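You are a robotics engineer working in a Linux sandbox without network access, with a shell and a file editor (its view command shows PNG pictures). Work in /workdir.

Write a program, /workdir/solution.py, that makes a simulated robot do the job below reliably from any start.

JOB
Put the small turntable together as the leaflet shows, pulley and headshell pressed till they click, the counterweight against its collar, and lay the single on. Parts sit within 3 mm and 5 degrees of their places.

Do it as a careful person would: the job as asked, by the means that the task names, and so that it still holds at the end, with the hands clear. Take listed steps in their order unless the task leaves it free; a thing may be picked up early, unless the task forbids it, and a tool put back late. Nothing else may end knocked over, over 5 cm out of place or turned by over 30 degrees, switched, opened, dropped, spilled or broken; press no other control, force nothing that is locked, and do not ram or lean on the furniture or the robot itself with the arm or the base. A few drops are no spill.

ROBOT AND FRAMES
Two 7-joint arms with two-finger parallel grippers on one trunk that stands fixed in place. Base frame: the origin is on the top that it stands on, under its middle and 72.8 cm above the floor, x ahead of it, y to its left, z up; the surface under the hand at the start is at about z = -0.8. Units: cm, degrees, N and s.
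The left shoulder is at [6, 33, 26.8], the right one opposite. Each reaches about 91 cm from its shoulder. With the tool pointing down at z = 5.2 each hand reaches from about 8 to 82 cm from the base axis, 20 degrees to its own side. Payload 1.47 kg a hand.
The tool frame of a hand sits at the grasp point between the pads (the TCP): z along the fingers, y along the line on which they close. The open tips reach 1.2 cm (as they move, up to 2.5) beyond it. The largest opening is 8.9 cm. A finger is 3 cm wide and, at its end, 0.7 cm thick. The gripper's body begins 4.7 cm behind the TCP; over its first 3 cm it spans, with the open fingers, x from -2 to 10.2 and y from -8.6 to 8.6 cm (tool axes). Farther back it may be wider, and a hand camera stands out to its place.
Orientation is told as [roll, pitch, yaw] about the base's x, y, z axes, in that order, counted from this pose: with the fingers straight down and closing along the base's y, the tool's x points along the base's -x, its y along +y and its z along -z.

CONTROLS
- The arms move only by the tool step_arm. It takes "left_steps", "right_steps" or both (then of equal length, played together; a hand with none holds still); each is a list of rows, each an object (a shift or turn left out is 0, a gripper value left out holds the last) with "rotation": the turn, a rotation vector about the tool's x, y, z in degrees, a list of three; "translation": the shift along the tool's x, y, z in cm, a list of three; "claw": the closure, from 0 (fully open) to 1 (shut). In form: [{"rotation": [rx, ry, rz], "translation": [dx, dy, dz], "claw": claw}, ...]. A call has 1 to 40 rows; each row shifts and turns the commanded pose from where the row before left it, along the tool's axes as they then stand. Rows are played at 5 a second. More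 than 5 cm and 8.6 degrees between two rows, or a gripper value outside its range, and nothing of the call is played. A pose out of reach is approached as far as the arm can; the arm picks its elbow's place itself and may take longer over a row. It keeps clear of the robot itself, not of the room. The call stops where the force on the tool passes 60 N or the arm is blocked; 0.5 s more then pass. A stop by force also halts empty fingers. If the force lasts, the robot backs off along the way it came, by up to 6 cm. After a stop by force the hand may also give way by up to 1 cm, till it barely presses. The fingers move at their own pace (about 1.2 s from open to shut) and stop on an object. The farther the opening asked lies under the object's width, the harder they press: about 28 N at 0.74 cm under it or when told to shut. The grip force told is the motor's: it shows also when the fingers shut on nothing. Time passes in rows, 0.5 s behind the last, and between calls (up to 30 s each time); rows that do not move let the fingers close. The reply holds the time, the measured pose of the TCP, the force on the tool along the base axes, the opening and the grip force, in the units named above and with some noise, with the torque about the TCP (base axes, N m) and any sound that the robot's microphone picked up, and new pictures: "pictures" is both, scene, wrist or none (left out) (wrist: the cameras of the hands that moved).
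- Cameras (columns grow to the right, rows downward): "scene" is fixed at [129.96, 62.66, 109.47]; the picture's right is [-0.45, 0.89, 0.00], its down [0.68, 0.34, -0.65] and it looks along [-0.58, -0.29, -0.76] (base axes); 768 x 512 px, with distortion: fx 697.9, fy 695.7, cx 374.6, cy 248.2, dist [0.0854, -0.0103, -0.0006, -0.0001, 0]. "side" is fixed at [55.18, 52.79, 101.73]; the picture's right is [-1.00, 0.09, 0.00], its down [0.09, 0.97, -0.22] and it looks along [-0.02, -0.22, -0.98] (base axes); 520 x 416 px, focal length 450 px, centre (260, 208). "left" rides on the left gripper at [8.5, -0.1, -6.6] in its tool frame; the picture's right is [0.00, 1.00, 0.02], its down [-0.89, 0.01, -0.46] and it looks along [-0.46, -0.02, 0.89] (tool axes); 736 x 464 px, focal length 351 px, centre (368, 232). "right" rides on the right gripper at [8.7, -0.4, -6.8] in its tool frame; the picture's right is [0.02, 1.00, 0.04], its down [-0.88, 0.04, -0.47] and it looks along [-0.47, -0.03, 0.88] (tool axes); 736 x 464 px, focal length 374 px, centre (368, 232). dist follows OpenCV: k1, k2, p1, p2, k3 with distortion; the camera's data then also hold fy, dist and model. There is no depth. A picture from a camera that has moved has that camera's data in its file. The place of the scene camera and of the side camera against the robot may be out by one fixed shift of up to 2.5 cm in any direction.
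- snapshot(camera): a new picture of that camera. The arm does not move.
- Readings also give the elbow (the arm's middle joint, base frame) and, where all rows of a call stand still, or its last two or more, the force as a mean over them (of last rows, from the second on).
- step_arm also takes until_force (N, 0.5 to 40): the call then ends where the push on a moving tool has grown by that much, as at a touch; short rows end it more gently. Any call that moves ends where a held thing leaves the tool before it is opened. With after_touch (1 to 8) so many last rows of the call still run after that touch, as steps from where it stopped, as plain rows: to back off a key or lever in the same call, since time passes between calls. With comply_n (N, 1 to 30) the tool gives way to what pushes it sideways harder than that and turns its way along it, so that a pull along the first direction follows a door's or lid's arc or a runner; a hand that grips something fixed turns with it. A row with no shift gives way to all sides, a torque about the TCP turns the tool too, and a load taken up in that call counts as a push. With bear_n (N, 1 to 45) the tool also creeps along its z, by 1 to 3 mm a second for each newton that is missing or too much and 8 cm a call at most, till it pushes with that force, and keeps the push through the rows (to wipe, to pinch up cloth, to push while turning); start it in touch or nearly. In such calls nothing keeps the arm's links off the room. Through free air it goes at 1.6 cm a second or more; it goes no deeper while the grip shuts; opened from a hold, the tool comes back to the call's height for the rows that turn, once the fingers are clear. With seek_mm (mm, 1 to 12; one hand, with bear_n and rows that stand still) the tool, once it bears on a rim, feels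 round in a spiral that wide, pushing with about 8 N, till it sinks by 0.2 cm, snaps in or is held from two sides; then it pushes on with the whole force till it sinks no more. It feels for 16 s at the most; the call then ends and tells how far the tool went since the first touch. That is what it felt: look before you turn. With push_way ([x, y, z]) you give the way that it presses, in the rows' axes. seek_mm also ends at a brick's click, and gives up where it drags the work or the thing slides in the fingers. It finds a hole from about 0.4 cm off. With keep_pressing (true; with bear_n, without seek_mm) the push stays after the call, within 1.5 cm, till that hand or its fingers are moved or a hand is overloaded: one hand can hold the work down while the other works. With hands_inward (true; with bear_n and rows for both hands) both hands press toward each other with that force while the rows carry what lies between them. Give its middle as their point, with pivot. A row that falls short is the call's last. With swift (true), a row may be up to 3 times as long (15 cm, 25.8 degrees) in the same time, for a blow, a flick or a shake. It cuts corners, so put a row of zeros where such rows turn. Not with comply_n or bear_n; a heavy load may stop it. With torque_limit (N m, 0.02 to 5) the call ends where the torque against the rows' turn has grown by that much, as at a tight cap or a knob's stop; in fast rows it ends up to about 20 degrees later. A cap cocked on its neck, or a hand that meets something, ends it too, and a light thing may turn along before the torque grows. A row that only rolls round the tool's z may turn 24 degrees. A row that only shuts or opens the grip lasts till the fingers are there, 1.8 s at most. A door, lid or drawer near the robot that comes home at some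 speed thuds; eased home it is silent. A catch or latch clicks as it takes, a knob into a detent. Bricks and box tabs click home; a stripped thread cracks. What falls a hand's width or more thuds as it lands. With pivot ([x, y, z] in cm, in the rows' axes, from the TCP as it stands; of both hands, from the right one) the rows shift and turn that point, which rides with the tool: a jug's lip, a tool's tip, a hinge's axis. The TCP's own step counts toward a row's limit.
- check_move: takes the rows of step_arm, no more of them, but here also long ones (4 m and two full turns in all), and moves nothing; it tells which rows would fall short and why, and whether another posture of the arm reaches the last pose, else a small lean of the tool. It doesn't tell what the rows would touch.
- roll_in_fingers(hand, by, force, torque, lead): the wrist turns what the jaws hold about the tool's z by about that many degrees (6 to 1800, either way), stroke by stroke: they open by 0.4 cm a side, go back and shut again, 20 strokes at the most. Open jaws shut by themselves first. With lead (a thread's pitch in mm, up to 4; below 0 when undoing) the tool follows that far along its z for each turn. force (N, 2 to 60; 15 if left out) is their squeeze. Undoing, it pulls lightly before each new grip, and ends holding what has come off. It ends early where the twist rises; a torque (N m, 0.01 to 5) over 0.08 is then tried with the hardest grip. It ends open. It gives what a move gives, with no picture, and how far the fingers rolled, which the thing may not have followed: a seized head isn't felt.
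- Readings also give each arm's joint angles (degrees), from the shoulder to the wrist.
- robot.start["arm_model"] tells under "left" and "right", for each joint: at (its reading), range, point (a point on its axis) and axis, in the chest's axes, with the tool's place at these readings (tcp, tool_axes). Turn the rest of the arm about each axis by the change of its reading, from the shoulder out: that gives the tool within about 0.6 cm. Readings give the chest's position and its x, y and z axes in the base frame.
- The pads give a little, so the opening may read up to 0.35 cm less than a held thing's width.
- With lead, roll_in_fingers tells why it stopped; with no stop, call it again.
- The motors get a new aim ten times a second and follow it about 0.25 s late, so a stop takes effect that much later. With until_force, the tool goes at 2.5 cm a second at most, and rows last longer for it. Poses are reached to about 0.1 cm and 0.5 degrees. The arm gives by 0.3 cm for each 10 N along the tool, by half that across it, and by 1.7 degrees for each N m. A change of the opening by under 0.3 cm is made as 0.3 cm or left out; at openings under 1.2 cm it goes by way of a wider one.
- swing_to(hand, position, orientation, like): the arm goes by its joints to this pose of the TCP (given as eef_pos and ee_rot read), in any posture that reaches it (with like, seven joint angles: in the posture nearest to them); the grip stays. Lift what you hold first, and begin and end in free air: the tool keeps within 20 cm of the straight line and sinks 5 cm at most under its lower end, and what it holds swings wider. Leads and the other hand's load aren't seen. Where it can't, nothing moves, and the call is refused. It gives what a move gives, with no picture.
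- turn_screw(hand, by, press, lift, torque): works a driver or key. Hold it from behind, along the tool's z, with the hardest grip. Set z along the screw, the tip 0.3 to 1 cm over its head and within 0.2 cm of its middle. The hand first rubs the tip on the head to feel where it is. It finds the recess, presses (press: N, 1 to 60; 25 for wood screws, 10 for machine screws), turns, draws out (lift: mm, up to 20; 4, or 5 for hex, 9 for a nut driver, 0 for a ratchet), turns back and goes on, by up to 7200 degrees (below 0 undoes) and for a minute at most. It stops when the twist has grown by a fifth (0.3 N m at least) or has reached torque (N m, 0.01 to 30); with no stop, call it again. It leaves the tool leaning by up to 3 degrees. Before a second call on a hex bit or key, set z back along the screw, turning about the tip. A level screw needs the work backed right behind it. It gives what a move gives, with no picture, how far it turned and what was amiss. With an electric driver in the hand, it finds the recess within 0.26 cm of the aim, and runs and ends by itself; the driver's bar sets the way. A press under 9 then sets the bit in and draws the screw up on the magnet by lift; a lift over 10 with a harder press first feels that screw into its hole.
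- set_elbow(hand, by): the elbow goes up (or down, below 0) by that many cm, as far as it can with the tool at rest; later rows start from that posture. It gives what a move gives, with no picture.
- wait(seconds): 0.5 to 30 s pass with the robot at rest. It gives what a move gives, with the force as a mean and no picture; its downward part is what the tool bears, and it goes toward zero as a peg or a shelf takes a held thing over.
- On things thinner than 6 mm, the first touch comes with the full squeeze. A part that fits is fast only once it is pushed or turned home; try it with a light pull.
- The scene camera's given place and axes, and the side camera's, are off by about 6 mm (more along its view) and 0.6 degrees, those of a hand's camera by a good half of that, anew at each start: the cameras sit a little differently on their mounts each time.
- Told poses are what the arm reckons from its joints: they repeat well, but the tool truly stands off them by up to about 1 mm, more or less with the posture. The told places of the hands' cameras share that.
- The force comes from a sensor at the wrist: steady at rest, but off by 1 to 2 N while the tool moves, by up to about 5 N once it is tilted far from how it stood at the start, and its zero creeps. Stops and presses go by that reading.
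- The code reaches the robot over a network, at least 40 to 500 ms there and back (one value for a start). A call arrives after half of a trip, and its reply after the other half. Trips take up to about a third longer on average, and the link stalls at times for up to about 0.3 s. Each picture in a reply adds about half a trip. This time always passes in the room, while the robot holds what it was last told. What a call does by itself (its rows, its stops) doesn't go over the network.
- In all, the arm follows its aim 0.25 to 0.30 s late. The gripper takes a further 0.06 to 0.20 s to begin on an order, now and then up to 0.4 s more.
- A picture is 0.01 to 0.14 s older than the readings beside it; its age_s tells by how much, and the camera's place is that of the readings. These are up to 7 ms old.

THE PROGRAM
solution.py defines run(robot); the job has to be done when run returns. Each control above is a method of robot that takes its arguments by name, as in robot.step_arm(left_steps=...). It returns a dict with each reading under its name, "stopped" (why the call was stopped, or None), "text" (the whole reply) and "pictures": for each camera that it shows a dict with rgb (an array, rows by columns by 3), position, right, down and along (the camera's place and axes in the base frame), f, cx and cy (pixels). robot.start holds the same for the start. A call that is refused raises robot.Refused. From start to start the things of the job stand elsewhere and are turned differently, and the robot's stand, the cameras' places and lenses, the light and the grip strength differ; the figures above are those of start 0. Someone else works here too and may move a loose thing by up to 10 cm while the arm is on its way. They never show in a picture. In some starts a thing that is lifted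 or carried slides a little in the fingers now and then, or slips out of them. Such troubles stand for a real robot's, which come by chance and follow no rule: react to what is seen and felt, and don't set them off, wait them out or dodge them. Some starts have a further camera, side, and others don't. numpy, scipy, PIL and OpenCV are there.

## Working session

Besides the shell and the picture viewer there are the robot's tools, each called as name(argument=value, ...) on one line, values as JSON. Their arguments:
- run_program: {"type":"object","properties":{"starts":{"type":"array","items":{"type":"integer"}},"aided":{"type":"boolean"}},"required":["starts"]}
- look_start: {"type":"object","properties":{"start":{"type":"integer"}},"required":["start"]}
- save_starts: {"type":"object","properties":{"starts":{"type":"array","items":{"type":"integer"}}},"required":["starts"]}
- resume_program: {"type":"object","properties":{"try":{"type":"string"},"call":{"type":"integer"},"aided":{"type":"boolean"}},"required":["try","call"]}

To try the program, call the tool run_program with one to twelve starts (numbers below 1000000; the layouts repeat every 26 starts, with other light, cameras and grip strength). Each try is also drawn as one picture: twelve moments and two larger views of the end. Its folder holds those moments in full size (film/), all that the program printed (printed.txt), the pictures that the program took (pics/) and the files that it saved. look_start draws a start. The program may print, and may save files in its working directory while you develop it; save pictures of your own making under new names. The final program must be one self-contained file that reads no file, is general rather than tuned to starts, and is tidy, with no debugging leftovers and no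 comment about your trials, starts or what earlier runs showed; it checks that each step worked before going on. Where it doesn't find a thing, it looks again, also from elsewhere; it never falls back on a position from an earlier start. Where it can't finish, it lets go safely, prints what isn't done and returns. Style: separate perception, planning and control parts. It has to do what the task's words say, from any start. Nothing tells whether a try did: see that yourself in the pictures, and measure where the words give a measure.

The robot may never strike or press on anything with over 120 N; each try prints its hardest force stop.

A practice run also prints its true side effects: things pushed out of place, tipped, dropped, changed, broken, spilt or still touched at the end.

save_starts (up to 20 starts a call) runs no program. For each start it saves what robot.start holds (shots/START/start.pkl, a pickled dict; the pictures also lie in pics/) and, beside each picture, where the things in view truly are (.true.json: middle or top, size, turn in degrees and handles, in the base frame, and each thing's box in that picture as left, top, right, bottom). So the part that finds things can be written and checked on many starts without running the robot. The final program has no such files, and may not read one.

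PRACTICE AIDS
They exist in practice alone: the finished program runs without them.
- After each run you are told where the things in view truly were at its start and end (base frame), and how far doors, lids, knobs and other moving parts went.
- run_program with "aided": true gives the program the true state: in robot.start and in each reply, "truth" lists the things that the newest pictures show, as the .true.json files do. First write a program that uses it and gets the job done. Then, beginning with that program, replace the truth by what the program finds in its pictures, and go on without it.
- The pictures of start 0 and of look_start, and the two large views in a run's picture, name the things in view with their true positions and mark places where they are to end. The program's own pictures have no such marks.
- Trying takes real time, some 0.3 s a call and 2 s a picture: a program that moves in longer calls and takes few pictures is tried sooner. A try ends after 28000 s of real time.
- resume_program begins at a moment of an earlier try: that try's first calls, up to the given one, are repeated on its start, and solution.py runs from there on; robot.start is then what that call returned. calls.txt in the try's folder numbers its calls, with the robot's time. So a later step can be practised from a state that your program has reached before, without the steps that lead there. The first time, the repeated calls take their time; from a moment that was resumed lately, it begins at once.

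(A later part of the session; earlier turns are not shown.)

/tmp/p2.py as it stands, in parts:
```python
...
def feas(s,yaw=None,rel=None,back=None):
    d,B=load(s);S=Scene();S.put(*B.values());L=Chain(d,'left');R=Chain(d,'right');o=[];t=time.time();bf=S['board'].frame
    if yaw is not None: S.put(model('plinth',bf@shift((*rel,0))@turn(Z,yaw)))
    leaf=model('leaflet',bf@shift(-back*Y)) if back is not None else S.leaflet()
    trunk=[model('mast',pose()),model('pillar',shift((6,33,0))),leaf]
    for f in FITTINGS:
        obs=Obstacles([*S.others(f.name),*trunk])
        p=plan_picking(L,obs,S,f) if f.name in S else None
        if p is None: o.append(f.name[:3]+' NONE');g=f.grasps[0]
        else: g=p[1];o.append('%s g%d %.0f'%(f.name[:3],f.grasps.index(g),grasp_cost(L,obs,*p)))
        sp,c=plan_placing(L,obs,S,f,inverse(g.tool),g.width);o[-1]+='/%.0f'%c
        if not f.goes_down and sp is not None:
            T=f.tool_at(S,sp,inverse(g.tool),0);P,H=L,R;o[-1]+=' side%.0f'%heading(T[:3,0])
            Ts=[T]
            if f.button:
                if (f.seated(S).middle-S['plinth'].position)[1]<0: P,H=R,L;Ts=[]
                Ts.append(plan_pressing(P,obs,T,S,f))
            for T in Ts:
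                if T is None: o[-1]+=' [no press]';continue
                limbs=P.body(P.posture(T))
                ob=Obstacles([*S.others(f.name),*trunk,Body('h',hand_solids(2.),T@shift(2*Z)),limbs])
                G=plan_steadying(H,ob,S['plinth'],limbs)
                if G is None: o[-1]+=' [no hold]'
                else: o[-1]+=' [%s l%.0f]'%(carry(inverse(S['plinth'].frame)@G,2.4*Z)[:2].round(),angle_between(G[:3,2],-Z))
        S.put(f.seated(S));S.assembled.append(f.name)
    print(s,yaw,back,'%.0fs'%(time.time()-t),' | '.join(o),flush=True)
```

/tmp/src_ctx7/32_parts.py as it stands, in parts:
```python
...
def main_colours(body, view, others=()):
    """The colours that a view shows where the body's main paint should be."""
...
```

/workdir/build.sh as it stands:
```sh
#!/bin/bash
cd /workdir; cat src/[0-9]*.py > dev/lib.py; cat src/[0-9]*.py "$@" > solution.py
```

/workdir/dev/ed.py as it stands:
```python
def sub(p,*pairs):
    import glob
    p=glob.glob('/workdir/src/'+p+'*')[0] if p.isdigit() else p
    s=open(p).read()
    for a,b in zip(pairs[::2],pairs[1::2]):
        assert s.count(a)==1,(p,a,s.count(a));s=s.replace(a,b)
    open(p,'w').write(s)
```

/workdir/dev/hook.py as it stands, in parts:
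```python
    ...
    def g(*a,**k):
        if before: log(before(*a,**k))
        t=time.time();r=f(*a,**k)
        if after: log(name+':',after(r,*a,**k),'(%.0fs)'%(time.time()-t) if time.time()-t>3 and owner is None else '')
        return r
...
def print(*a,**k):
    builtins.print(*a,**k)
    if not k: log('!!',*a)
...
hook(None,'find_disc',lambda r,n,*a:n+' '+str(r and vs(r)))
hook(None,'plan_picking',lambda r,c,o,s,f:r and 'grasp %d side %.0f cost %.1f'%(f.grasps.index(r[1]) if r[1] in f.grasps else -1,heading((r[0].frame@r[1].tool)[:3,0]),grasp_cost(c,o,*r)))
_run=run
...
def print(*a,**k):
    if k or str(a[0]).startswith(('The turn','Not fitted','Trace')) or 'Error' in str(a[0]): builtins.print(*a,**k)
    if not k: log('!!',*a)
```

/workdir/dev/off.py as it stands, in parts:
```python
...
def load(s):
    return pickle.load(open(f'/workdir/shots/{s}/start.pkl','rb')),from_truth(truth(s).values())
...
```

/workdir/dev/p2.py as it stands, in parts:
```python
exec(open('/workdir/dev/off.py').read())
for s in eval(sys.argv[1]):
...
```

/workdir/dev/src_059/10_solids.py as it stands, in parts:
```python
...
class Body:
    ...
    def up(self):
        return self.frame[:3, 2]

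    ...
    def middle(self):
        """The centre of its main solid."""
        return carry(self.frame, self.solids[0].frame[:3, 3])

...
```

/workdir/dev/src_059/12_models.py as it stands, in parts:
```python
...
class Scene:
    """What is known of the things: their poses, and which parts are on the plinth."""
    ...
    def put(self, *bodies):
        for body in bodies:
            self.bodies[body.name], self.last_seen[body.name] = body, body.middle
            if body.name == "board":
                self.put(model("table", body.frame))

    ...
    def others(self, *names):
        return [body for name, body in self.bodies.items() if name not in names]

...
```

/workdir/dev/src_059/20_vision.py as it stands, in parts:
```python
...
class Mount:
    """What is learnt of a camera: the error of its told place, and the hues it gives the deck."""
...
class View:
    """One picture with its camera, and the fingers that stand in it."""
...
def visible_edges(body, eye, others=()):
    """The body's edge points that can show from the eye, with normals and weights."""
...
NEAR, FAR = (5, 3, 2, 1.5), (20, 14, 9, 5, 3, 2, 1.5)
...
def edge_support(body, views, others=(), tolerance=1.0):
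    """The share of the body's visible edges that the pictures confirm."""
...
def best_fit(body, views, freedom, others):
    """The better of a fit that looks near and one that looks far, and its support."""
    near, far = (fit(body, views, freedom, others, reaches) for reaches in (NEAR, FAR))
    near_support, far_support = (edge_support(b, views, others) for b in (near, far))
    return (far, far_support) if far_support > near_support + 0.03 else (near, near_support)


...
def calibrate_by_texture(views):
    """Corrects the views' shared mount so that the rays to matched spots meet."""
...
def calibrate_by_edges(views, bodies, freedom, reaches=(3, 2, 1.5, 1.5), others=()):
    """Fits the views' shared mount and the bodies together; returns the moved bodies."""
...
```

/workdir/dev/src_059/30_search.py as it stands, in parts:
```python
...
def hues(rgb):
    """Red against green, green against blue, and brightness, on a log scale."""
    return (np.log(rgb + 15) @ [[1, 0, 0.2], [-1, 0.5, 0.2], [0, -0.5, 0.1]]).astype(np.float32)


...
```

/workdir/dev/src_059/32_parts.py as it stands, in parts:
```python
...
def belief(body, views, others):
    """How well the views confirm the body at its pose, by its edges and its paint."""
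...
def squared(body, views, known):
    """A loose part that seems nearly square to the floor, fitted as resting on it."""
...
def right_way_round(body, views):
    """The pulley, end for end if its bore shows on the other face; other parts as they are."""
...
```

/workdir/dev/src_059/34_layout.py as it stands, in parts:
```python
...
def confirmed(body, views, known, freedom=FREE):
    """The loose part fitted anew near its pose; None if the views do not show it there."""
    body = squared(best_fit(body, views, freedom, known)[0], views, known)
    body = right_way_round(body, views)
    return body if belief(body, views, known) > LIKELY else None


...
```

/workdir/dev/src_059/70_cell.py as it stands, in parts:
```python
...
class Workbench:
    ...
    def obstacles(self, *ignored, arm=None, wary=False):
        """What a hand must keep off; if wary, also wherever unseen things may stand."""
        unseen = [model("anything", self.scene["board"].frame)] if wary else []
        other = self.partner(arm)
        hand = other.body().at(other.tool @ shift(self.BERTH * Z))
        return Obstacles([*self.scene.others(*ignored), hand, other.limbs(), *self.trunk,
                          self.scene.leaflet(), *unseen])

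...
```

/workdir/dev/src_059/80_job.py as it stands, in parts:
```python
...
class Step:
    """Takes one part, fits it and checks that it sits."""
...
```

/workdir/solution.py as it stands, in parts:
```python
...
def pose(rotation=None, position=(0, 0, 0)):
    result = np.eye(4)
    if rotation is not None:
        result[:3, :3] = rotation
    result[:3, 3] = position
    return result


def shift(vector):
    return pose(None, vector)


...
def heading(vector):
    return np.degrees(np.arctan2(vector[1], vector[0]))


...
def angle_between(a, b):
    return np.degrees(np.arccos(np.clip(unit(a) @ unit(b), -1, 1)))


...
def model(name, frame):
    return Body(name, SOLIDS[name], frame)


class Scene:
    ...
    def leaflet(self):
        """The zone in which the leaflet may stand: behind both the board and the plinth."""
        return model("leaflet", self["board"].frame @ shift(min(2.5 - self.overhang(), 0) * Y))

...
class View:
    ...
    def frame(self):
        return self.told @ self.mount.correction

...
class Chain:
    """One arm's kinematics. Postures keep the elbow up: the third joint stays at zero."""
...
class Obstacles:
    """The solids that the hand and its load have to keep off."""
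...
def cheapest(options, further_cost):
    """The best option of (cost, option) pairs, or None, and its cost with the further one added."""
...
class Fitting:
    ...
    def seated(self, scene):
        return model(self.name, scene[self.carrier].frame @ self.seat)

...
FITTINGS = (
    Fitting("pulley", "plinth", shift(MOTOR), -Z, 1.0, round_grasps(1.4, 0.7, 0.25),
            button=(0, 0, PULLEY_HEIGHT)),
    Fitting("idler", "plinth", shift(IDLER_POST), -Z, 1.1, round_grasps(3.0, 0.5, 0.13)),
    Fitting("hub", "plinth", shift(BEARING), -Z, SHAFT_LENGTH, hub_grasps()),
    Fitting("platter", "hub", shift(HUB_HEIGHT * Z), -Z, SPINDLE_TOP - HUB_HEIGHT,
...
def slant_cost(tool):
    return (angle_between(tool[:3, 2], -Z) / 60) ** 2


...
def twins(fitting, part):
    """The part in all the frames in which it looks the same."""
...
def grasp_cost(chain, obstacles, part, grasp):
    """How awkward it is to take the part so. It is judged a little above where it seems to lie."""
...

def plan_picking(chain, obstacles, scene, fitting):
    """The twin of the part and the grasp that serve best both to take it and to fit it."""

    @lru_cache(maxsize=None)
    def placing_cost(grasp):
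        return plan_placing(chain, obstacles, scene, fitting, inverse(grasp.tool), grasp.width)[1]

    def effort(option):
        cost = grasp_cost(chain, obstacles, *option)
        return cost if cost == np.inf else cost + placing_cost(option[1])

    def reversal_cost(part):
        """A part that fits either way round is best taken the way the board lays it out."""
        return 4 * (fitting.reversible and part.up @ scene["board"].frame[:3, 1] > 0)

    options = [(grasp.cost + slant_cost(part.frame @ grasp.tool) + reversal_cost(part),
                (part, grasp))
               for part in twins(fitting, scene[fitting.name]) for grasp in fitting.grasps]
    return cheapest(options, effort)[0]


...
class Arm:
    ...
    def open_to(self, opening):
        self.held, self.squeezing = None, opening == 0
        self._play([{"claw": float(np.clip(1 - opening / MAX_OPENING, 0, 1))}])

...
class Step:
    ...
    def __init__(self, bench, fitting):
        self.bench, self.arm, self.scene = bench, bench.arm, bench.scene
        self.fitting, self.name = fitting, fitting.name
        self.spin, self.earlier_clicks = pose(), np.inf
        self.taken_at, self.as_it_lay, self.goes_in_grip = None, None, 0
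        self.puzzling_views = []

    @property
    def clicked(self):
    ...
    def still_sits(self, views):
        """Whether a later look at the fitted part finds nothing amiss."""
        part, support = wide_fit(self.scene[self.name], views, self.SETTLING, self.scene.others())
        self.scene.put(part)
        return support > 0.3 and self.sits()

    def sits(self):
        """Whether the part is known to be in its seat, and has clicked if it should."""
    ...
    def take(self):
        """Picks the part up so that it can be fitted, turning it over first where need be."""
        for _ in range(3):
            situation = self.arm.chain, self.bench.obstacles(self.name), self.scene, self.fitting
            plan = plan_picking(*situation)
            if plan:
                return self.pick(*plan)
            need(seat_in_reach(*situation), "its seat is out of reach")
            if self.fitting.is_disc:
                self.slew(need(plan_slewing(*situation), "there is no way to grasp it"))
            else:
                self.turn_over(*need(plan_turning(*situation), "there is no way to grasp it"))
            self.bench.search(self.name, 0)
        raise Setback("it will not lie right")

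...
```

View /workdir/pics/m0.png

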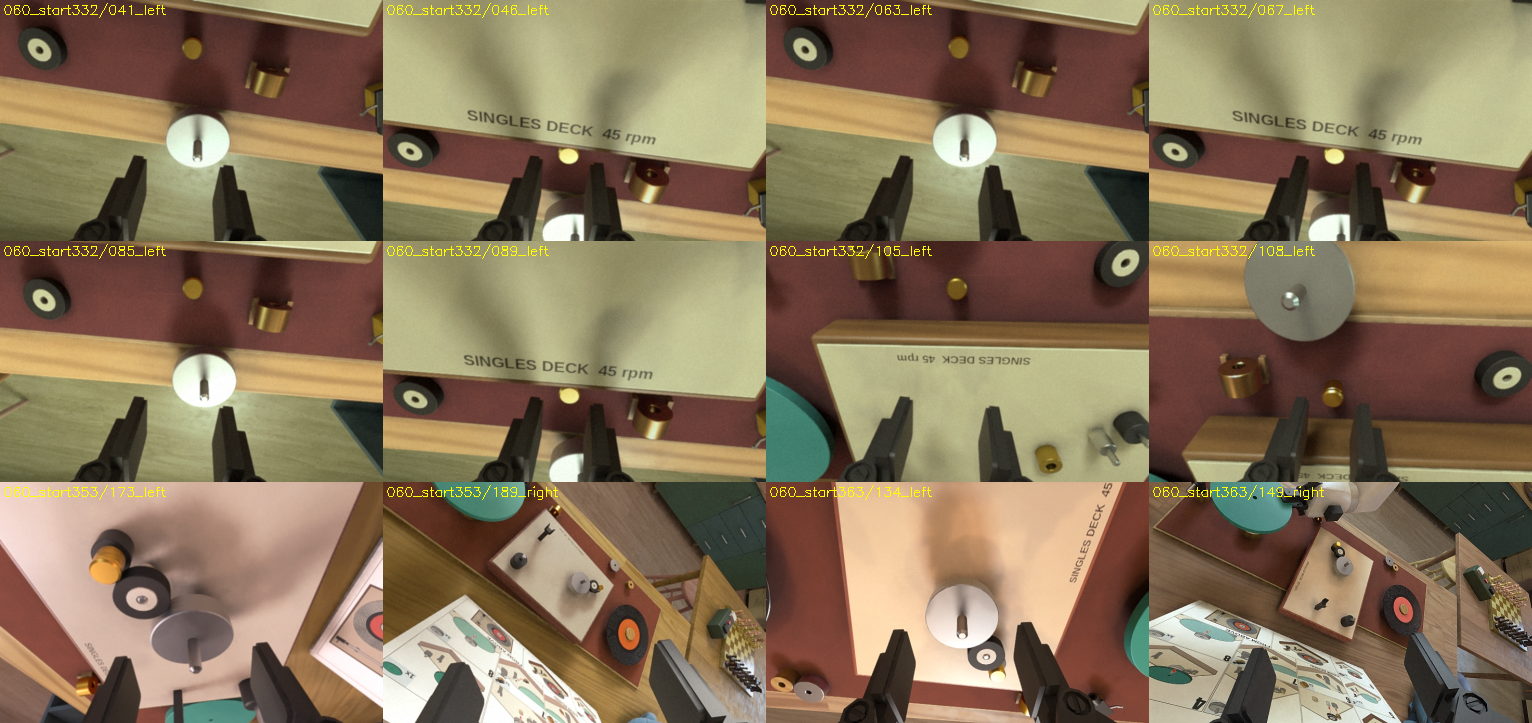

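```bash
cd /workdir && cat src/20_vision.py src/30_search.py; grep -n "def confirmed" -A16 src/*.py; cat runs/060_start332/pics/046_left.json
```

```text
# ======================================================================================
# Perception: pictures, and fitting the models' edges to them
# ======================================================================================


class Mount:
    """What is learnt of a camera: the error of its told place, and the hues it gives the deck."""

    def __init__(self):
        self.correction, self.deck = np.eye(4), None


class View:
    """One picture with its camera, and the fingers that stand in it."""

    def __init__(self, picture, mount, fingers=()):
        self.rgb = np.ascontiguousarray(picture["rgb"][..., :3], np.uint8)
        self.smooth = cv2.GaussianBlur(self.rgb.astype(np.float32), (0, 0), 0.7)
        axes = np.column_stack([picture[key] for key in ("right", "down", "along")])
        self.told = pose(Rotation.from_matrix(axes).as_matrix(), picture["position"])
        self.focal = np.array([picture["f"], picture.get("fy", picture["f"])])
        self.centre = np.array([picture["cx"], picture["cy"]]) - 0.5
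        self.distortion = picture.get("dist")
        self.size = np.array(self.rgb.shape[1::-1])
        self.mount, self.fingers = mount, list(fingers)
        self.maps = None

    @property
    def frame(self):
        return self.told @ self.mount.correction

    @property
    def eye(self):
        return self.frame[:3, 3]

    def project(self, points):
        local = carry(inverse(self.frame), points)
        flat = np.clip(local[..., :2] / np.maximum(local[..., 2:], 1e-3), -3, 3)
        if self.distortion is not None:
            k1, k2, p1, p2, k3 = self.distortion
            x, y = flat[..., :1], flat[..., 1:]
            r2 = np.minimum(x * x + y * y, 1.5)
            flat = flat * (1 + r2 * (k1 + r2 * (k2 + r2 * k3)) + 2 * (p1 * y + p2 * x))
            flat = flat + r2 * np.array([p2, p1])
        return flat * self.focal + self.centre

    def rays(self, pixels):
        """The directions in which a hand's camera sees pixels."""
        flat = (pixels - self.centre) / self.focal
        return unit(flat @ self.frame[:3, :2].T + self.frame[:3, 2])

    def shows(self, pixels, border=3):
        return np.all((pixels >= border) & (pixels <= self.size - 1 - border), axis=-1)

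    def scale(self, point):
        """Pixels per cm at a point."""
        return self.focal[0] / np.linalg.norm(point - self.eye)


def sample(image, pixels):
    """The image's values at a two-dimensional array of pixel positions."""
    return cv2.remap(image, pixels.astype(np.float32), None, cv2.INTER_LINEAR,
                     borderMode=cv2.BORDER_REPLICATE)


def cast(eye, rays, bodies):
    """For unit rays from the eye: the distance to the first solid met, and its paint."""
    depth, paint = np.full(len(rays), np.inf), np.full(len(rays), "", "U8")
    axis = unit(rays.sum(0))
    spread = np.arccos(np.clip((rays @ axis).min(initial=1), -1, 1))
    for body in bodies:
        for solid in body.solids:
            frame = body.frame @ solid.frame
            offset = frame[:3, 3] - eye
            away = np.sqrt(offset @ offset)
            if away > solid.reach:
                if offset @ axis < away * np.cos(min(spread + np.arcsin(solid.reach / away), 3)):
                    continue
            hit = solid.entry(-offset @ frame[:3, :3], rays @ frame[:3, :3])
            nearer = hit < depth
            depth[nearer], paint[nearer] = hit[nearer], solid.paint
    return depth, paint


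def visible_edges(body, eye, others=()):
    """The body's edge points that can show from the eye, with normals and weights."""
    pieces, others = [], apart_from(body, others)
    for solid in body.solids:
        if solid.traced:
            frame = body.frame @ solid.frame
            points, normals, weights = solid.outline(carry(inverse(frame), eye))
            pieces.append((carry(frame, points), normals @ frame[:3, :3].T, weights,
                           np.full(len(points), solid.paint, "U8"),
                           np.full((len(points), 1), 0.02 + 0.45 * solid.bevel)))
    points, normals, weights, paints, nudges = map(np.concatenate, zip(*pieces))
    away = np.linalg.norm(points - eye, axis=1)
    rays = unit(points + nudges * normals - eye)
    depth, behind = cast(eye, rays, [body, *others])
    keep = (depth > away - 0.12) & ~((paints == "black") & (behind == "black"))
    for side in (-0.12, 0.12) if others else ():
        keep &= cast(eye, unit(points + side * normals - eye), others)[0] > away - 0.5
    return points[keep], normals[keep], weights[keep]


@dataclass
class EdgeMatch:
    """Model edge points of one view and how far off (px) the picture's edges lie."""

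    points: np.ndarray
    slopes: np.ndarray
    weights: np.ndarray
    offsets: np.ndarray
    clarity: np.ndarray


def match_edges(view, edges, reach):
    """Looks along each edge point's normal, within reach (px), for the picture's edge."""
    points, normals, weights = edges
    inside = view.shows(view.project(points))
    points, normals, weights = points[inside], normals[inside], weights[inside]
    if len(points) < 4:
        return None
    pixels = view.project(points)
    jacobian = np.stack([view.project(points + 0.01 * axis) - pixels for axis in (X, Y, Z)], 2)
    along = unit(np.einsum("nij,nj->ni", jacobian, np.cross(normals, points - view.eye)))
    across = along[:, ::-1] * (1, -1)
    steps = np.arange(-reach - 1.5, reach + 1.51, 0.5)
    line = pixels[:, None] + steps[:, None] * across[:, None]
    left, middle, right = (sample(view.smooth, line + s * along[:, None]) for s in (-1, 0, 1))
    profile = (left + middle + right) / 3
    strength = np.linalg.norm(profile[:, 2:] - profile[:, :-2], axis=2)
    sideways = np.linalg.norm(right - left, axis=2)[:, 2:-2] / 2
    before, here, after = strength[:, :-2], strength[:, 1:-1], strength[:, 2:]
    clear = np.maximum(here - 1.5 * sideways - 2.0, 0)
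    clear = clear / (clear + 6) * ((here >= before) & (here > after))
    rows = np.arange(len(points))
    best = rows, np.argmax(clear * np.exp(-0.7 * (steps[2:-2] / reach) ** 2), axis=1)
    bend = np.minimum(before[best] - 2 * here[best] + after[best], -1e-6)
    offsets = steps[2:-2][best[1]] + np.clip(0.25 * (before[best] - after[best]) / bend, -0.3, 0.3)
    slopes = np.einsum("ni,nij->nj", across, jacobian) / 0.01
    return EdgeMatch(points, slopes, weights, offsets, clear[best])


def twist_rows(match, frame):
    """How the edge offsets answer to a shift (cm) and turn (degrees) in a frame's axes."""
    moments = np.radians(np.cross(match.points - frame[:3, 3], match.slopes))
    return np.c_[match.slopes @ frame[:3, :3], moments @ frame[:3, :3]]


def twisted(twist):
    return pose(rotation_of(twist[3:]), twist[:3])


def robust_step(rows, offsets, weights, freedom, so_far, tolerance):
    """The least-squares step that discounts outliers; freedom is each unknown's spread."""
    stiffness = 1 / np.maximum(freedom, 1e-4) ** 2
    step = np.zeros(rows.shape[1])
    for width in (3, 2, 1, 1):
        trust = weights / (1 + ((offsets - rows @ step) / (width * tolerance)) ** 2) ** 2
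        weighted = rows.T * (trust / (4 * tolerance ** 2))
        step = np.linalg.solve(weighted @ rows + np.diag(stiffness),
                               weighted @ offsets - stiffness * so_far)
    return step


FREE = (1, 1, 1, 15, 15, 15)
LEVEL = (1, 1, 1, 0, 0, 15)
RESTING = (1, 1, 0.03, 0, 0, 15)
SLIDING = (1.5, 1.5, 0, 0, 0, 7)
SURE, LIKELY = 0.6, 0.42
NEAR, FAR = (5, 3, 2, 1.5), (20, 14, 9, 5, 3, 2, 1.5)


def nudged(body, twist):
    return body.at(body.pivot @ twisted(twist) @ inverse(body.pivot) @ body.frame)


def fit(body, views, freedom, others=(), reaches=NEAR):
    """Moves the body till its edges lie on the pictures'.

    Freedom tells how far it may shift along and turn about the axes of its pivot.
    """
    first, twist = body, np.zeros(6)
    for reach in reaches:
        matches = [match_edges(view, visible_edges(body, view.eye, [*others, *view.fingers]), reach)
                   for view in views]
        matches = [match for match in matches if match]
        if not matches:
            break
        moved = first.pivot @ shift(twist[:3])
        twist += robust_step(np.concatenate([twist_rows(m, moved) for m in matches]),
                             np.concatenate([m.offsets for m in matches]),
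                             np.concatenate([m.weights * m.clarity for m in matches]),
                             np.array(freedom, float), twist, reach / 3)
        body = nudged(first, twist)
    if body.is_round:
        return body.at(pose((aligning(first.up, body.up) @ first.frame)[:3, :3], body.position))
    return body


def edge_support(body, views, others=(), tolerance=1.0):
    """The share of the body's visible edges that the pictures confirm."""
    found = total = 0.0
    for view in views:
        match = match_edges(view, visible_edges(body, view.eye, [*others, *view.fingers]), 2)
        if match:
            close = np.exp(-0.5 * (match.offsets / tolerance) ** 2)
            found += match.weights @ (np.minimum(match.clarity / 0.4, 1) * close)
            total += match.weights.sum()
    return found / (total + 3)


def best_fit(body, views, freedom, others):
    """The better of a fit that looks near and one that looks far, and its support."""
    near, far = (fit(body, views, freedom, others, reaches) for reaches in (NEAR, FAR))
    near_support, far_support = (edge_support(b, views, others) for b in (near, far))
    return (far, far_support) if far_support > near_support + 0.03 else (near, near_support)


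def wide_fit(body, views, freedom, others):
    """Like best_fit; where that finds little, it also sets out from poses round about."""
    best = best_fit(body, views, freedom, others)
    for amount, twist in product((-1.5, 1.5, -3, 3), np.diag(freedom)):
        if best[1] < SURE and (twist > (0.2, 0.2, 0.2, 1.5, 1.5, 1.5)).any():
            trial = best_fit(nudged(body, amount * twist), views, freedom, others)
            best = trial if trial[1] > best[1] + 0.05 else best
    return best


def calibrate_by_texture(views):
    """Corrects the views' shared mount so that the rays to matched spots meet."""
    sift, matcher = cv2.SIFT_create(1500, contrastThreshold=0.02), cv2.BFMatcher()
    spots = [sift.detectAndCompute(cv2.cvtColor(v.rgb, cv2.COLOR_RGB2GRAY), None) for v in views]
    pairs = np.array([(i, j, *spots[i][0][best.queryIdx].pt, *spots[j][0][best.trainIdx].pt)
                      for i, j in combinations(range(len(views)), 2)
                      if min(len(spots[i][0]), len(spots[j][0])) > 1
                      for best, second in matcher.knnMatch(spots[i][1], spots[j][1], k=2)
                      if best.distance < 0.7 * second.distance]).reshape(-1, 6)
    told = np.array([view.told for view in views])

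    def misses(twist, pairs):
        frames, ends = told @ twisted(twist), []
        for index, pixels in ((pairs[:, 0], pairs[:, 2:4]), (pairs[:, 1], pairs[:, 4:])):
            frame = frames[index.astype(int)]
            local = np.c_[(pixels - 0.25 - views[0].centre) / views[0].focal, np.ones(len(pairs))]
            ends.append((frame[:, :3, 3], np.einsum("nij,nj->ni", frame[:, :3, :3], unit(local))))
        (eye_a, a), (eye_b, b) = ends
        base = eye_b - eye_a
        lever = np.sqrt((np.cross(a, base) ** 2 + np.cross(b, base) ** 2).sum(1) + 1e-9)
        return np.r_[views[0].focal[0] * (np.cross(a, b) * base).sum(1) / lever, twist]

    moved = np.linalg.norm(pairs[:, 2:4] - pairs[:, 4:], axis=1) > 3
    pairs = pairs[moved & (np.abs(misses(np.zeros(6), pairs)[:-6]) < 15)]
    twist = np.zeros(6)
    for loss, width in (("soft_l1", 1.0), ("cauchy", 0.5)):
        twist = least_squares(misses, twist, args=(pairs,), loss=loss, f_scale=width).x
    views[0].mount.correction = twisted(twist)


def calibrate_by_edges(views, bodies, freedom, reaches=(3, 2, 1.5, 1.5), others=()):
    """Fits the views' shared mount and the bodies together; returns the moved bodies."""
    mount, bodies = views[0].mount, list(bodies)
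    spreads = np.r_[np.ones(6), np.tile(freedom, len(bodies))]
    total = np.zeros(len(spreads))
    for reach in reaches:
        rows, offsets, weights = [], [], []
        for view, (index, body) in product(views, enumerate(bodies, 1)):
            around = [b for b in bodies if b is not body] + [*others, *view.fingers]
            match = match_edges(view, visible_edges(body, view.eye, around), reach)
            if match:
                block = np.zeros((len(match.points), len(spreads)))
                block[:, :6] = -twist_rows(match, view.frame)
                block[:, 6 * index:6 * index + 6] = twist_rows(match, shift(body.middle))
                rows.append(block)
                offsets.append(match.offsets)
                weights.append(match.weights * match.clarity)
        if not rows:
            break
        step = robust_step(*map(np.concatenate, (rows, offsets, weights)), spreads, total,
                           reach / 3)
        total += step
        mount.correction = mount.correction @ twisted(step[:6])
        bodies = [nudged(body, twist) for body, twist in zip(bodies, step[6:].reshape(-1, 6))]
    return bodies


# ======================================================================================
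# Perception: finding things
# ======================================================================================

COLOURS = {"red": (128, 68, 59), "cream": (217, 199, 165), "teal": (74, 143, 129),
           "orange": (212, 102, 66), "black": (56, 48, 43), "wood": (200, 156, 106),
           "brass": (170, 115, 40), "steel": (160, 140, 120), "hole": (40, 32, 25)}


def hues(rgb):
    """Red against green, green against blue, and brightness, on a log scale."""
    return (np.log(rgb + 15) @ [[1, 0, 0.2], [-1, 0.5, 0.2], [0, -0.5, 0.1]]).astype(np.float32)


def level_grid(centre, half, spacing):
    steps = np.arange(-round(half / spacing), round(half / spacing) + 1) * spacing
    return centre + steps[None, :, None] * X + steps[:, None, None] * Y


def top_view(views, grid):
    """The colours that the views show at the points of a grid."""
    total, count = np.full(grid.shape, 1.2), np.full((*grid.shape[:2], 1), 0.01)
    for view in views:
        pixels = view.project(grid)
        seen = view.shows(pixels)[..., None]
        total, count = total + seen * sample(view.smooth, pixels), count + seen
    return total / count


def match_from_above(body, height, views, centre, reach, spacing, yaws):
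    """The level pose at which a large body's colours, at a height, fit the views best."""
    top = body.solids[0]
    grid = level_grid(ORIGIN, top.reach + 2, spacing)
    _, paints = cast(1000 * Z, unit(grid.reshape(-1, 3) - 1000 * Z), [body.at(pose())])
    ground = COLOURS["wood" if top.paint == "red" else "red"]
    pattern = hues(np.array([COLOURS.get(p, ground) for p in paints]).reshape(grid.shape))
    margin = np.ones((2 * round(1.5 / spacing) + 1,) * 2)
    mask = cv2.dilate((paints != "").reshape(grid.shape[:2]).astype(np.uint8), margin)
    field_grid = level_grid(centre + height * Z, reach + top.reach, spacing)
    seen, middle, best = hues(top_view(views, field_grid)), len(grid) // 2, (None, -1.0)
    for yaw in yaws:
        spin = cv2.getRotationMatrix2D((middle, middle), -float(yaw), 1)
        turned, turned_mask = (cv2.warpAffine(image, spin, mask.shape, flags=cv2.INTER_NEAREST)
                               for image in (pattern, mask))
        scores = cv2.matchTemplate(seen, turned, cv2.TM_CCOEFF_NORMED, mask=turned_mask)
        scores = np.where(np.abs(scores) <= 1, scores, 0)
        row, column = np.unravel_index(scores.argmax(), scores.shape)
        if scores[row, column] > best[1]:
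            x, y, _ = field_grid[row + middle, column + middle]
            best = body.at(shift((x, y, centre[2])) @ turn(Z, yaw)), scores[row, column]
    return best


def find_board(views, centre, reach):
    """The board, told by its colour and by the discs and the deck that it carries."""
    deck = Body("deck", (Block((-9, -10, 0), (7, 2, 0.5), "cream"),))
    laden = joined([model("board", pose()), model("platter", shift(PLATTER_STAND)),
                    model("single", shift(SINGLE_STAND)), deck])
    found, _ = match_from_above(laden, 3, views, centre, reach, 1.5, range(0, 360, 8))
    yaws = heading(found.frame[:3, 0]) + np.arange(-7, 8)
    found, score = match_from_above(laden, 3, views, found.position, 8, 0.6, yaws)
    return model("board", found.frame), score


src/34_layout.py:16:def confirmed(body, views, known, freedom=FREE):
src/34_layout.py-17-    """The loose part fitted anew near its pose; None if the views do not show it there."""
src/34_layout.py-18-    body = squared(best_fit(body, views, freedom, known)[0], views, known)
src/34_layout.py-19-    body = right_way_round(body, views)
src/34_layout.py-20-    return body if belief(body, views, known) > LIKELY else None
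src/34_layout.py-21-
src/34_layout.py-22-
src/34_layout.py-23-def rim_contrast(disc, views):
src/34_layout.py-24-    """How much more of the disc's paint the views show just inside its rim than just outside."""
src/34_layout.py-25-    rings = carry(disc.frame @ disc.solids[0].frame,
src/34_layout.py-26-                  [[share * disc.extent * toward(angle) for angle in range(0, 360, 20)]
src/34_layout.py-27-                   for share in (0.8, 1.2)])
src/34_layout.py-28-    inner, outer = sum(likeness(disc.solids[0].paint, sample(view.smooth, view.project(rings)),
src/34_layout.py-29-                                view.mount.deck) * view.shows(view.project(rings))
src/34_layout.py-30-                       for view in views)
src/34_layout.py-31-    return inner.sum() - outer.sum()
src/34_layout.py-32-
{"position": [48.95, 24.6, 11.94], "right": [-0.9774, -0.2088, -0.0337], "down": [-0.1981, 0.8482, 0.4913], "along": [-0.074, 0.4868, -0.8704], "f": 426.9, "cx": 368.0, "cy": 232.0, "age_s": 0.048}
```

```bash
cd /workdir && grep -n "def belief" -A22 src/32_parts.py; grep -n "def right_way_round" -A22 src/32_parts.py; cat > /tmp/t.py <<'EOF'
exec(open('/workdir/dev/off.py').read())
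d,B=load(20);S=Scene();S.put(*B.values());m=Mount()
def V(n):
    f=f'/workdir/runs/060_start332/pics/{n:03d}_left'
    return View({**json.load(open(f+'.json')),'rgb':cv2.imread(f+'.png')[...,::-1]},m)
sv=[V(n) for n in (10,12,15,17,22,25,27,30)]
calibrate_by_texture(sv)
S.put(*calibrate_by_edges(sv,[S['board'],S['plinth']],np.array([1,1,1,.1,.1,1]),FAR[2:],S.others()))
m.deck=np.median(hues(np.concatenate([main_colours(S["plinth"],v) for v in sv])),0)
for a,b in((41,46),(63,67),(85,89),(105,108)):
    vs=[V(a),V(b)];p=confirmed(S['pulley'],vs[:1],S.others(),(1,1,.2,3,3,10))
    q=squared(best_fit(p,vs,(1,1,.2,3,3,10),S.others())[0],vs,S.others());q=right_way_round(q,vs)
    print(a,p.middle.round(2),q.middle.round(2),q.up.round(1),'belief %.2f'%belief(q,vs,S.others()),[round(edge_support(q,[v],S.others()),2) for v in vs],[visible_edges(q,v.eye,S.others())[2].sum().round(1) for v in vs])
EOF
python3 /tmp/t.py
```

```text
122:def belief(body, views, others):
123-    """How well the views confirm the body at its pose, by its edges and its paint."""
124-    def showing(paint, index):
125-        return sum(likeness(paint, colours_of(body, view, others, index), view.mount.deck).sum()
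126-                   for view in views)
127-
128-    alike = showing(body.solids[0].paint, 0)
129-    if body.name == "headshell":
130-        alike += showing("yellow", 1) - showing("yellow", 0)
131-    return edge_support(body, views, others) * ramp(alike / len(views), 0, 6)
132-
133-
134-def lowest(body):
135-    return carry(body.frame, skin(body.solids))[:, 2].min()
136-
137-
138-def laid(name, rotation, spot, floor):
139-    """The part in an attitude with its middle over a spot and its lowest point on the floor."""
140-    body = model(name, rotation)
141-    return body.at(shift((*(spot - body.middle)[:2], floor - lowest(body))) @ rotation)
142-
143-
144-def attitudes(tilts, step=15, axis=Y):
172:def right_way_round(body, views):
173-    """The pulley, end for end if its bore shows on the other face; other parts as they are."""
174-    agreement = 0.0
175-    for view in views if body.name == "pulley" else ():
176-        facing = unit(view.eye - body.middle) @ body.up
177-        face = carry(body.frame @ shift(PULLEY_HEIGHT * (facing > 0) * Z),
178-                     [[radius * toward(angle) for angle in range(0, 360, 45)]
179-                      for radius in (0.13, 0.45)])
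180-        if abs(facing) > 0.35 and in_sight(view, face[1]).all():
181-            middle, rim = sample(view.smooth, view.project(face)).sum(2) + 1
182-            bored = np.abs(np.log(middle / np.median(rim))).max() > 0.35
183-            agreement += (-1 if bored else 1) * (facing * view.scale(body.middle)) ** 3
184-    return body.at(body.frame @ turn(X, 180, PULLEY_HEIGHT / 2 * Z)) if agreement < 0 else body
185-
186-
187-def rests(body, known):
188-    """Whether the body touches something known without lying inside it."""
189-    outer, inner = (np.min([other.distance(points) for other in known], axis=0)
190-                    for points in (carry(body.frame, skin(body.solids)), core(body)))
191-    return outer.min() < 0.6 and np.mean(inner < 0) < 0.2
192-
193-
194-def likeliest(guesses, views, known, count):Traceback (most recent call last):
  File "/tmp/t.py", line 9, in <module>
    m.deck=np.median(hues(np.concatenate([main_colours(S["plinth"],v) for v in sv])),0)
                                          ^^^^^^^^^^^^
NameError: name 'main_colours' is not defined
```

```bash
cd /workdir && grep -n "deck =" -B2 -A2 src/*.py | tail -8; sed -i 's/main_colours(S\["plinth"\],v)/colours_of(S["plinth"],v,(),0)/' /tmp/t.py; python3 /tmp/t.py
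```

```text
src/30_search.py-58-                    model("single", shift(SINGLE_STAND)), deck])
--
src/34_layout.py-51-    if plinth is None:
src/34_layout.py-52-        return [board]
src/34_layout.py:53:    deck = np.concatenate([colours_of(plinth, view) for view in views])
src/34_layout.py:54:    views[0].mount.deck = np.median(hues(deck), axis=0)
src/34_layout.py-55-    tipped = fit(plinth, views, FREE)
src/34_layout.py-56-    if angle_between(tipped.up, Z) > 0.8:
41 [47.92 33.63  0.63] [47.92 33.62  0.62] [-0. -0.  1.] belief 0.44 [np.float64(0.53), np.float64(0.21)] [np.float64(51.5), np.float64(23.5)]
63 [47.93 33.63  0.63] [47.93 33.62  0.62] [ 0. -0.  1.] belief 0.46 [np.float64(0.53), np.float64(0.26)] [np.float64(51.5), np.float64(23.5)]
85 [47.93 33.63  0.63] [47.93 33.63  0.62] [-0. -0.  1.] belief 0.44 [np.float64(0.54), np.float64(0.2)] [np.float64(51.5), np.float64(25.2)]
105 [47.83 33.43  0.63] [47.81 33.41  0.63] [ 0. -0.  1.] belief 0.59 [np.float64(0.54), np.float64(0.61)] [np.float64(51.5), np.float64(51.8)]
```

```bash
cd /workdir && cat > /tmp/e.py <<'EOF'
exec(open('dev/ed.py').read())
sub('47', '''def plan_picking(chain, obstacles, scene, fitting):
    """The twin of the part and the grasp that serve best both to take it and to fit it."""
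''', '''def plan_picking(chain, obstacles, scene, fitting, tried):
    """The twin of the part and the grasp that serve best both to take it and to fit it.

    It shuns tool poses like those already tried, and prefers to take a part that fits either way
    round as the board lays it out.
    """

    def dislike(part, grasp):
        tool = part.frame @ grasp.tool
        repetition = sum(max(1 - distance / 4 - angle / 120, 0)
                         for distance, angle in (separation(tool, other) for other in tried))
        reversal = fitting.reversible and part.up @ scene["board"].frame[:3, 1] > 0
        return grasp.cost + slant_cost(tool) + 2.5 * repetition + 4 * reversal
''', '''    def reversal_cost(part):
        """A part that fits either way round is best taken the way the board lays it out."""
        return 4 * (fitting.reversible and part.up @ scene["board"].frame[:3, 1] > 0)

    options = [(grasp.cost + slant_cost(part.frame @ grasp.tool) + reversal_cost(part),
                (part, grasp))
               for part in twins(fitting, scene[fitting.name]) for grasp in fitting.grasps]
    return cheapest(options, effort)[0]
''', '''    options = product(twins(fitting, scene[fitting.name]), fitting.grasps)
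    return cheapest([(dislike(*option), option) for option in options], effort)[0]
''')
sub('80', '''        self.puzzling_views = []

''', '''        self.puzzling_views, self.grips_tried = [], []

''', '''            plan = plan_picking(*situation)
''', '''            plan = plan_picking(*situation, self.grips_tried)
''', '''        self.scene.put(part)
        arm.open_to(max(grasp.opening, 4))
''', '''        self.scene.put(part)
        self.grips_tried.append(part.frame @ grasp.tool)
        arm.open_to(max(grasp.opening, 4))
''')
EOF
python3 /tmp/e.py && sed -i 's/lambda r,c,o,s,f:r and/lambda r,c,o,s,f,t:r and/' dev/hook.py && sed -i 's/plan_picking(L,obs,S,f)/plan_picking(L,obs,S,f,[])/' /tmp/p2.py && ./build.sh && awk 'length>100' solution.py | head; cat > /tmp/t.py <<'EOF'
exec(open('/workdir/dev/off.py').read())
for s in (20,0,25):
    d,B=load(s);S=Scene();S.put(*B.values());L=Chain(d,'left')
    for f in FITTINGS:
        obs=Obstacles([*S.others(f.name),model('mast',pose()),model('pillar',shift((6,33,0))),S.leaflet()]);tried=[];o=[]
        for k in range(4):
            t=time.time();p,g=plan_picking(L,obs,S,f,tried);T=p.frame@g.tool;tried.append(T)
            o.append('g%d s%.0f l%.0f c%.1f (%.0fs)'%(f.grasps.index(g),heading(T[:3,0]),angle_between(T[:3,2],-Z),g.cost+grasp_cost(L,obs,p,g),time.time()-t))
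        print(s,f.name[:5],' | '.join(o),flush=True)
        S.put(f.seated(S));S.assembled.append(f.name)
EOF
timeout 560 python3 /tmp/t.py
```

```text
20 pulle g0 s90 l0 c3.2 (3s) | g0 s-90 l0 c3.2 (3s) | g0 s90 l0 c3.2 (4s) | g0 s-90 l0 c3.2 (4s)
20 idler g0 s-60 l0 c3.5 (2s) | g0 s75 l0 c3.5 (2s) | g0 s-105 l0 c3.7 (3s) | g0 s120 l0 c3.8 (2s)
20 hub g5 s90 l15 c0.4 (1s) | g1 s-90 l12 c0.7 (1s) | g1 s90 l12 c0.6 (1s) | g5 s-90 l15 c1.1 (1s)
20 platt g0 s5 l90 c2.2 (3s) | g5 s155 l90 c2.2 (4s) | g5 s180 l90 c3.0 (5s) | g0 s20 l90 c3.0 (5s)
20 tone  g1 s94 l10 c2.3 (0s) | g9 s-86 l15 c3.8 (0s) | g2 s94 l20 c2.1 (0s) | g9 s-86 l15 c3.8 (0s)
20 count g3 s94 l15 c5.4 (1s) | g0 s94 l0 c5.5 (2s) | g3 s94 l15 c5.4 (3s) | g1 s-86 l15 c6.5 (3s)
20 heads g1 s125 l15 c2.7 (0s) | g2 s125 l30 c2.4 (0s) | g9 s-55 l15 c5.4 (0s) | g0 s125 l0 c3.7 (0s)
20 adapt g0 s-45 l0 c2.1 (2s) | g0 s105 l0 c2.3 (2s) | g0 s-75 l0 c2.2 (3s) | g0 s135 l0 c2.5 (2s)
20 singl g0 s35 l90 c0.7 (4s) | g0 s40 l90 c0.7 (8s) | g0 s15 l90 c2.6 (7s) | g5 s-165 l90 c3.2 (6s)
0 pulle g1 s-30 l12 c4.4 (3s) | g6 s150 l15 c5.1 (4s) | g1 s-15 l12 c4.6 (4s) | g6 s150 l15 c5.1 (4s)
0 idler g0 s0 l0 c3.8 (2s) | g0 s120 l0 c4.1 (2s) | g0 s-120 l0 c4.2 (2s) | g0 s0 l0 c3.8 (3s)
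0 hub g2 s0 l22 c0.5 (1s) | g5 s150 l15 c1.5 (1s) | g2 s45 l22 c0.8 (2s) | g2 s-45 l22 c0.9 (1s)
0 platt g0 s20 l90 c3.4 (5s) | g0 s20 l90 c3.4 (5s) | g5 s145 l90 c6.8 (7s) | g0 s15 l90 c4.2 (7s)
0 tone  g1 s91 l10 c1.1 (0s) | g9 s-89 l15 c3.4 (0s) | g1 s91 l10 c1.1 (0s) | g9 s-89 l15 c3.4 (0s)
0 count g0 s90 l0 c5.4 (1s) | g3 s90 l15 c5.5 (2s) | g0 s-90 l0 c5.6 (3s) | g0 s90 l0 c5.4 (4s)
0 heads g0 s162 l0 c4.6 (0s) | g5 s-18 l0 c5.1 (0s) | g0 s162 l0 c4.6 (0s) | g5 s-18 l0 c5.1 (0s)
0 adapt g6 s90 l15 c1.5 (3s) | g2 s-90 l22 c1.9 (4s) | g6 s90 l15 c1.5 (6s) | g2 s-90 l22 c1.9 (7s)
0 singl g0 s30 l90 c3.4 (7s) | g0 s30 l90 c3.4 (10s) | g1 s20 l90 c5.7 (12s) | g0 s30 l90 c3.4 (10s)
25 pulle g0 s0 l0 c2.5 (4s) | g0 s120 l0 c2.8 (5s) | g0 s-120 l0 c2.9 (4s) | g0 s0 l0 c2.5 (5s)
25 idler g6 s105 l15 c3.9 (3s) | g1 s-75 l12 c3.9 (3s) | g0 s0 l0 c5.6 (6s) | g6 s105 l15 c3.9 (6s)
25 hub g1 s45 l12 c0.4 (2s) | g5 s-135 l15 c0.7 (2s) | g1 s30 l12 c0.5 (3s) | g5 s-120 l15 c0.9 (3s)
25 platt g5 s140 l90 c2.1 (8s) | g0 s15 l90 c3.4 (9s) | g0 s-30 l90 c4.3 (8s) | g5 s140 l90 c2.1 (8s)
25 tone  g2 s94 l20 c2.4 (0s) | g9 s-86 l15 c4.5 (0s) | g2 s94 l20 c2.4 (0s) | g9 s-86 l15 c4.5 (0s)
25 count g3 s94 l15 c5.1 (2s) | g0 s94 l0 c5.2 (4s) | g3 s-86 l15 c5.1 (4s) | g3 s94 l15 c5.1 (4s)
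25 heads g0 s-38 l0 c3.2 (0s) | g4 s-38 l15 c3.2 (0s) | g5 s142 l0 c5.7 (0s) | g0 s-38 l0 c3.2 (1s)
25 adapt g0 s-30 l0 c1.1 (2s) | g0 s150 l0 c1.7 (2s) | g0 s-15 l0 c1.1 (2s) | g0 s150 l0 c1.7 (2s)
25 singl g0 s45 l90 c0.0 (5s) | g5 s-140 l90 c0.5 (6s) | g0 s35 l90 c0.7 (7s) | g0 s15 l90 c2.5 (11s)
```

```bash
cd /workdir && cat > dev/second.py <<'EOF'
_take0=Step.take
def _take2(s):
    if not s.grips_tried:
        p=plan_picking(s.arm.chain,s.bench.obstacles(s.name),s.scene,s.fitting,[])
        if p: s.grips_tried+=[p[0].frame@p[1].tool]*2
    return _take0(s)
Step.take=_take2
EOF
./build.sh dev/dbg.py dev/second.py dev/hook.py; cat sum.sh ev.sh lg.sh
```

```text
#!/bin/bash
for d in runs/$1*/; do echo "${d:5}: $(grep '^!!' $d/log.txt | grep -v 'on purpose' | sed 's/^!! //; s/ \[.*//' | uniq -c | sed 's/^ *1 //; s/^ *//' | paste -sd';' | cut -c1-${W:-600})"; done
#!/bin/bash
# ev.sh run pattern before [nth]: lines before an event
W=${W:-170} ./lg.sh $1 | grep -v "^best_fit\|^wide_fit\|^-- measure\|^sits" | awk -v p="$2" -v b=$3 -v n=${4:-1} '{a[NR]=$0} $0~p{c++; if(c==n){for(i=NR-b;i<=NR;i++)print a[i]; exit}}'; echo
#!/bin/bash
# lg.sh run from to : compact log excerpt
f=$(ls -d runs/$1*/ | head -1)log.txt
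sed -n "/${2:-.}/,/${3:-ZZZ}/p" $f | sed -e 's/ q\[[^]]*\]//' -e 's/; the commanded pose.*//' -e 's/ (left hand): the force on the tool changed by as much as was asked/ F/' -e 's/ l step_//' -e "s/'until_force'/uf/" -e "s/hardest press of base[^|]*|//" -e "s/stops so far: [0-9]*//" | grep -v "snap left\|snap right" | cut -c1-${W:-200}
```

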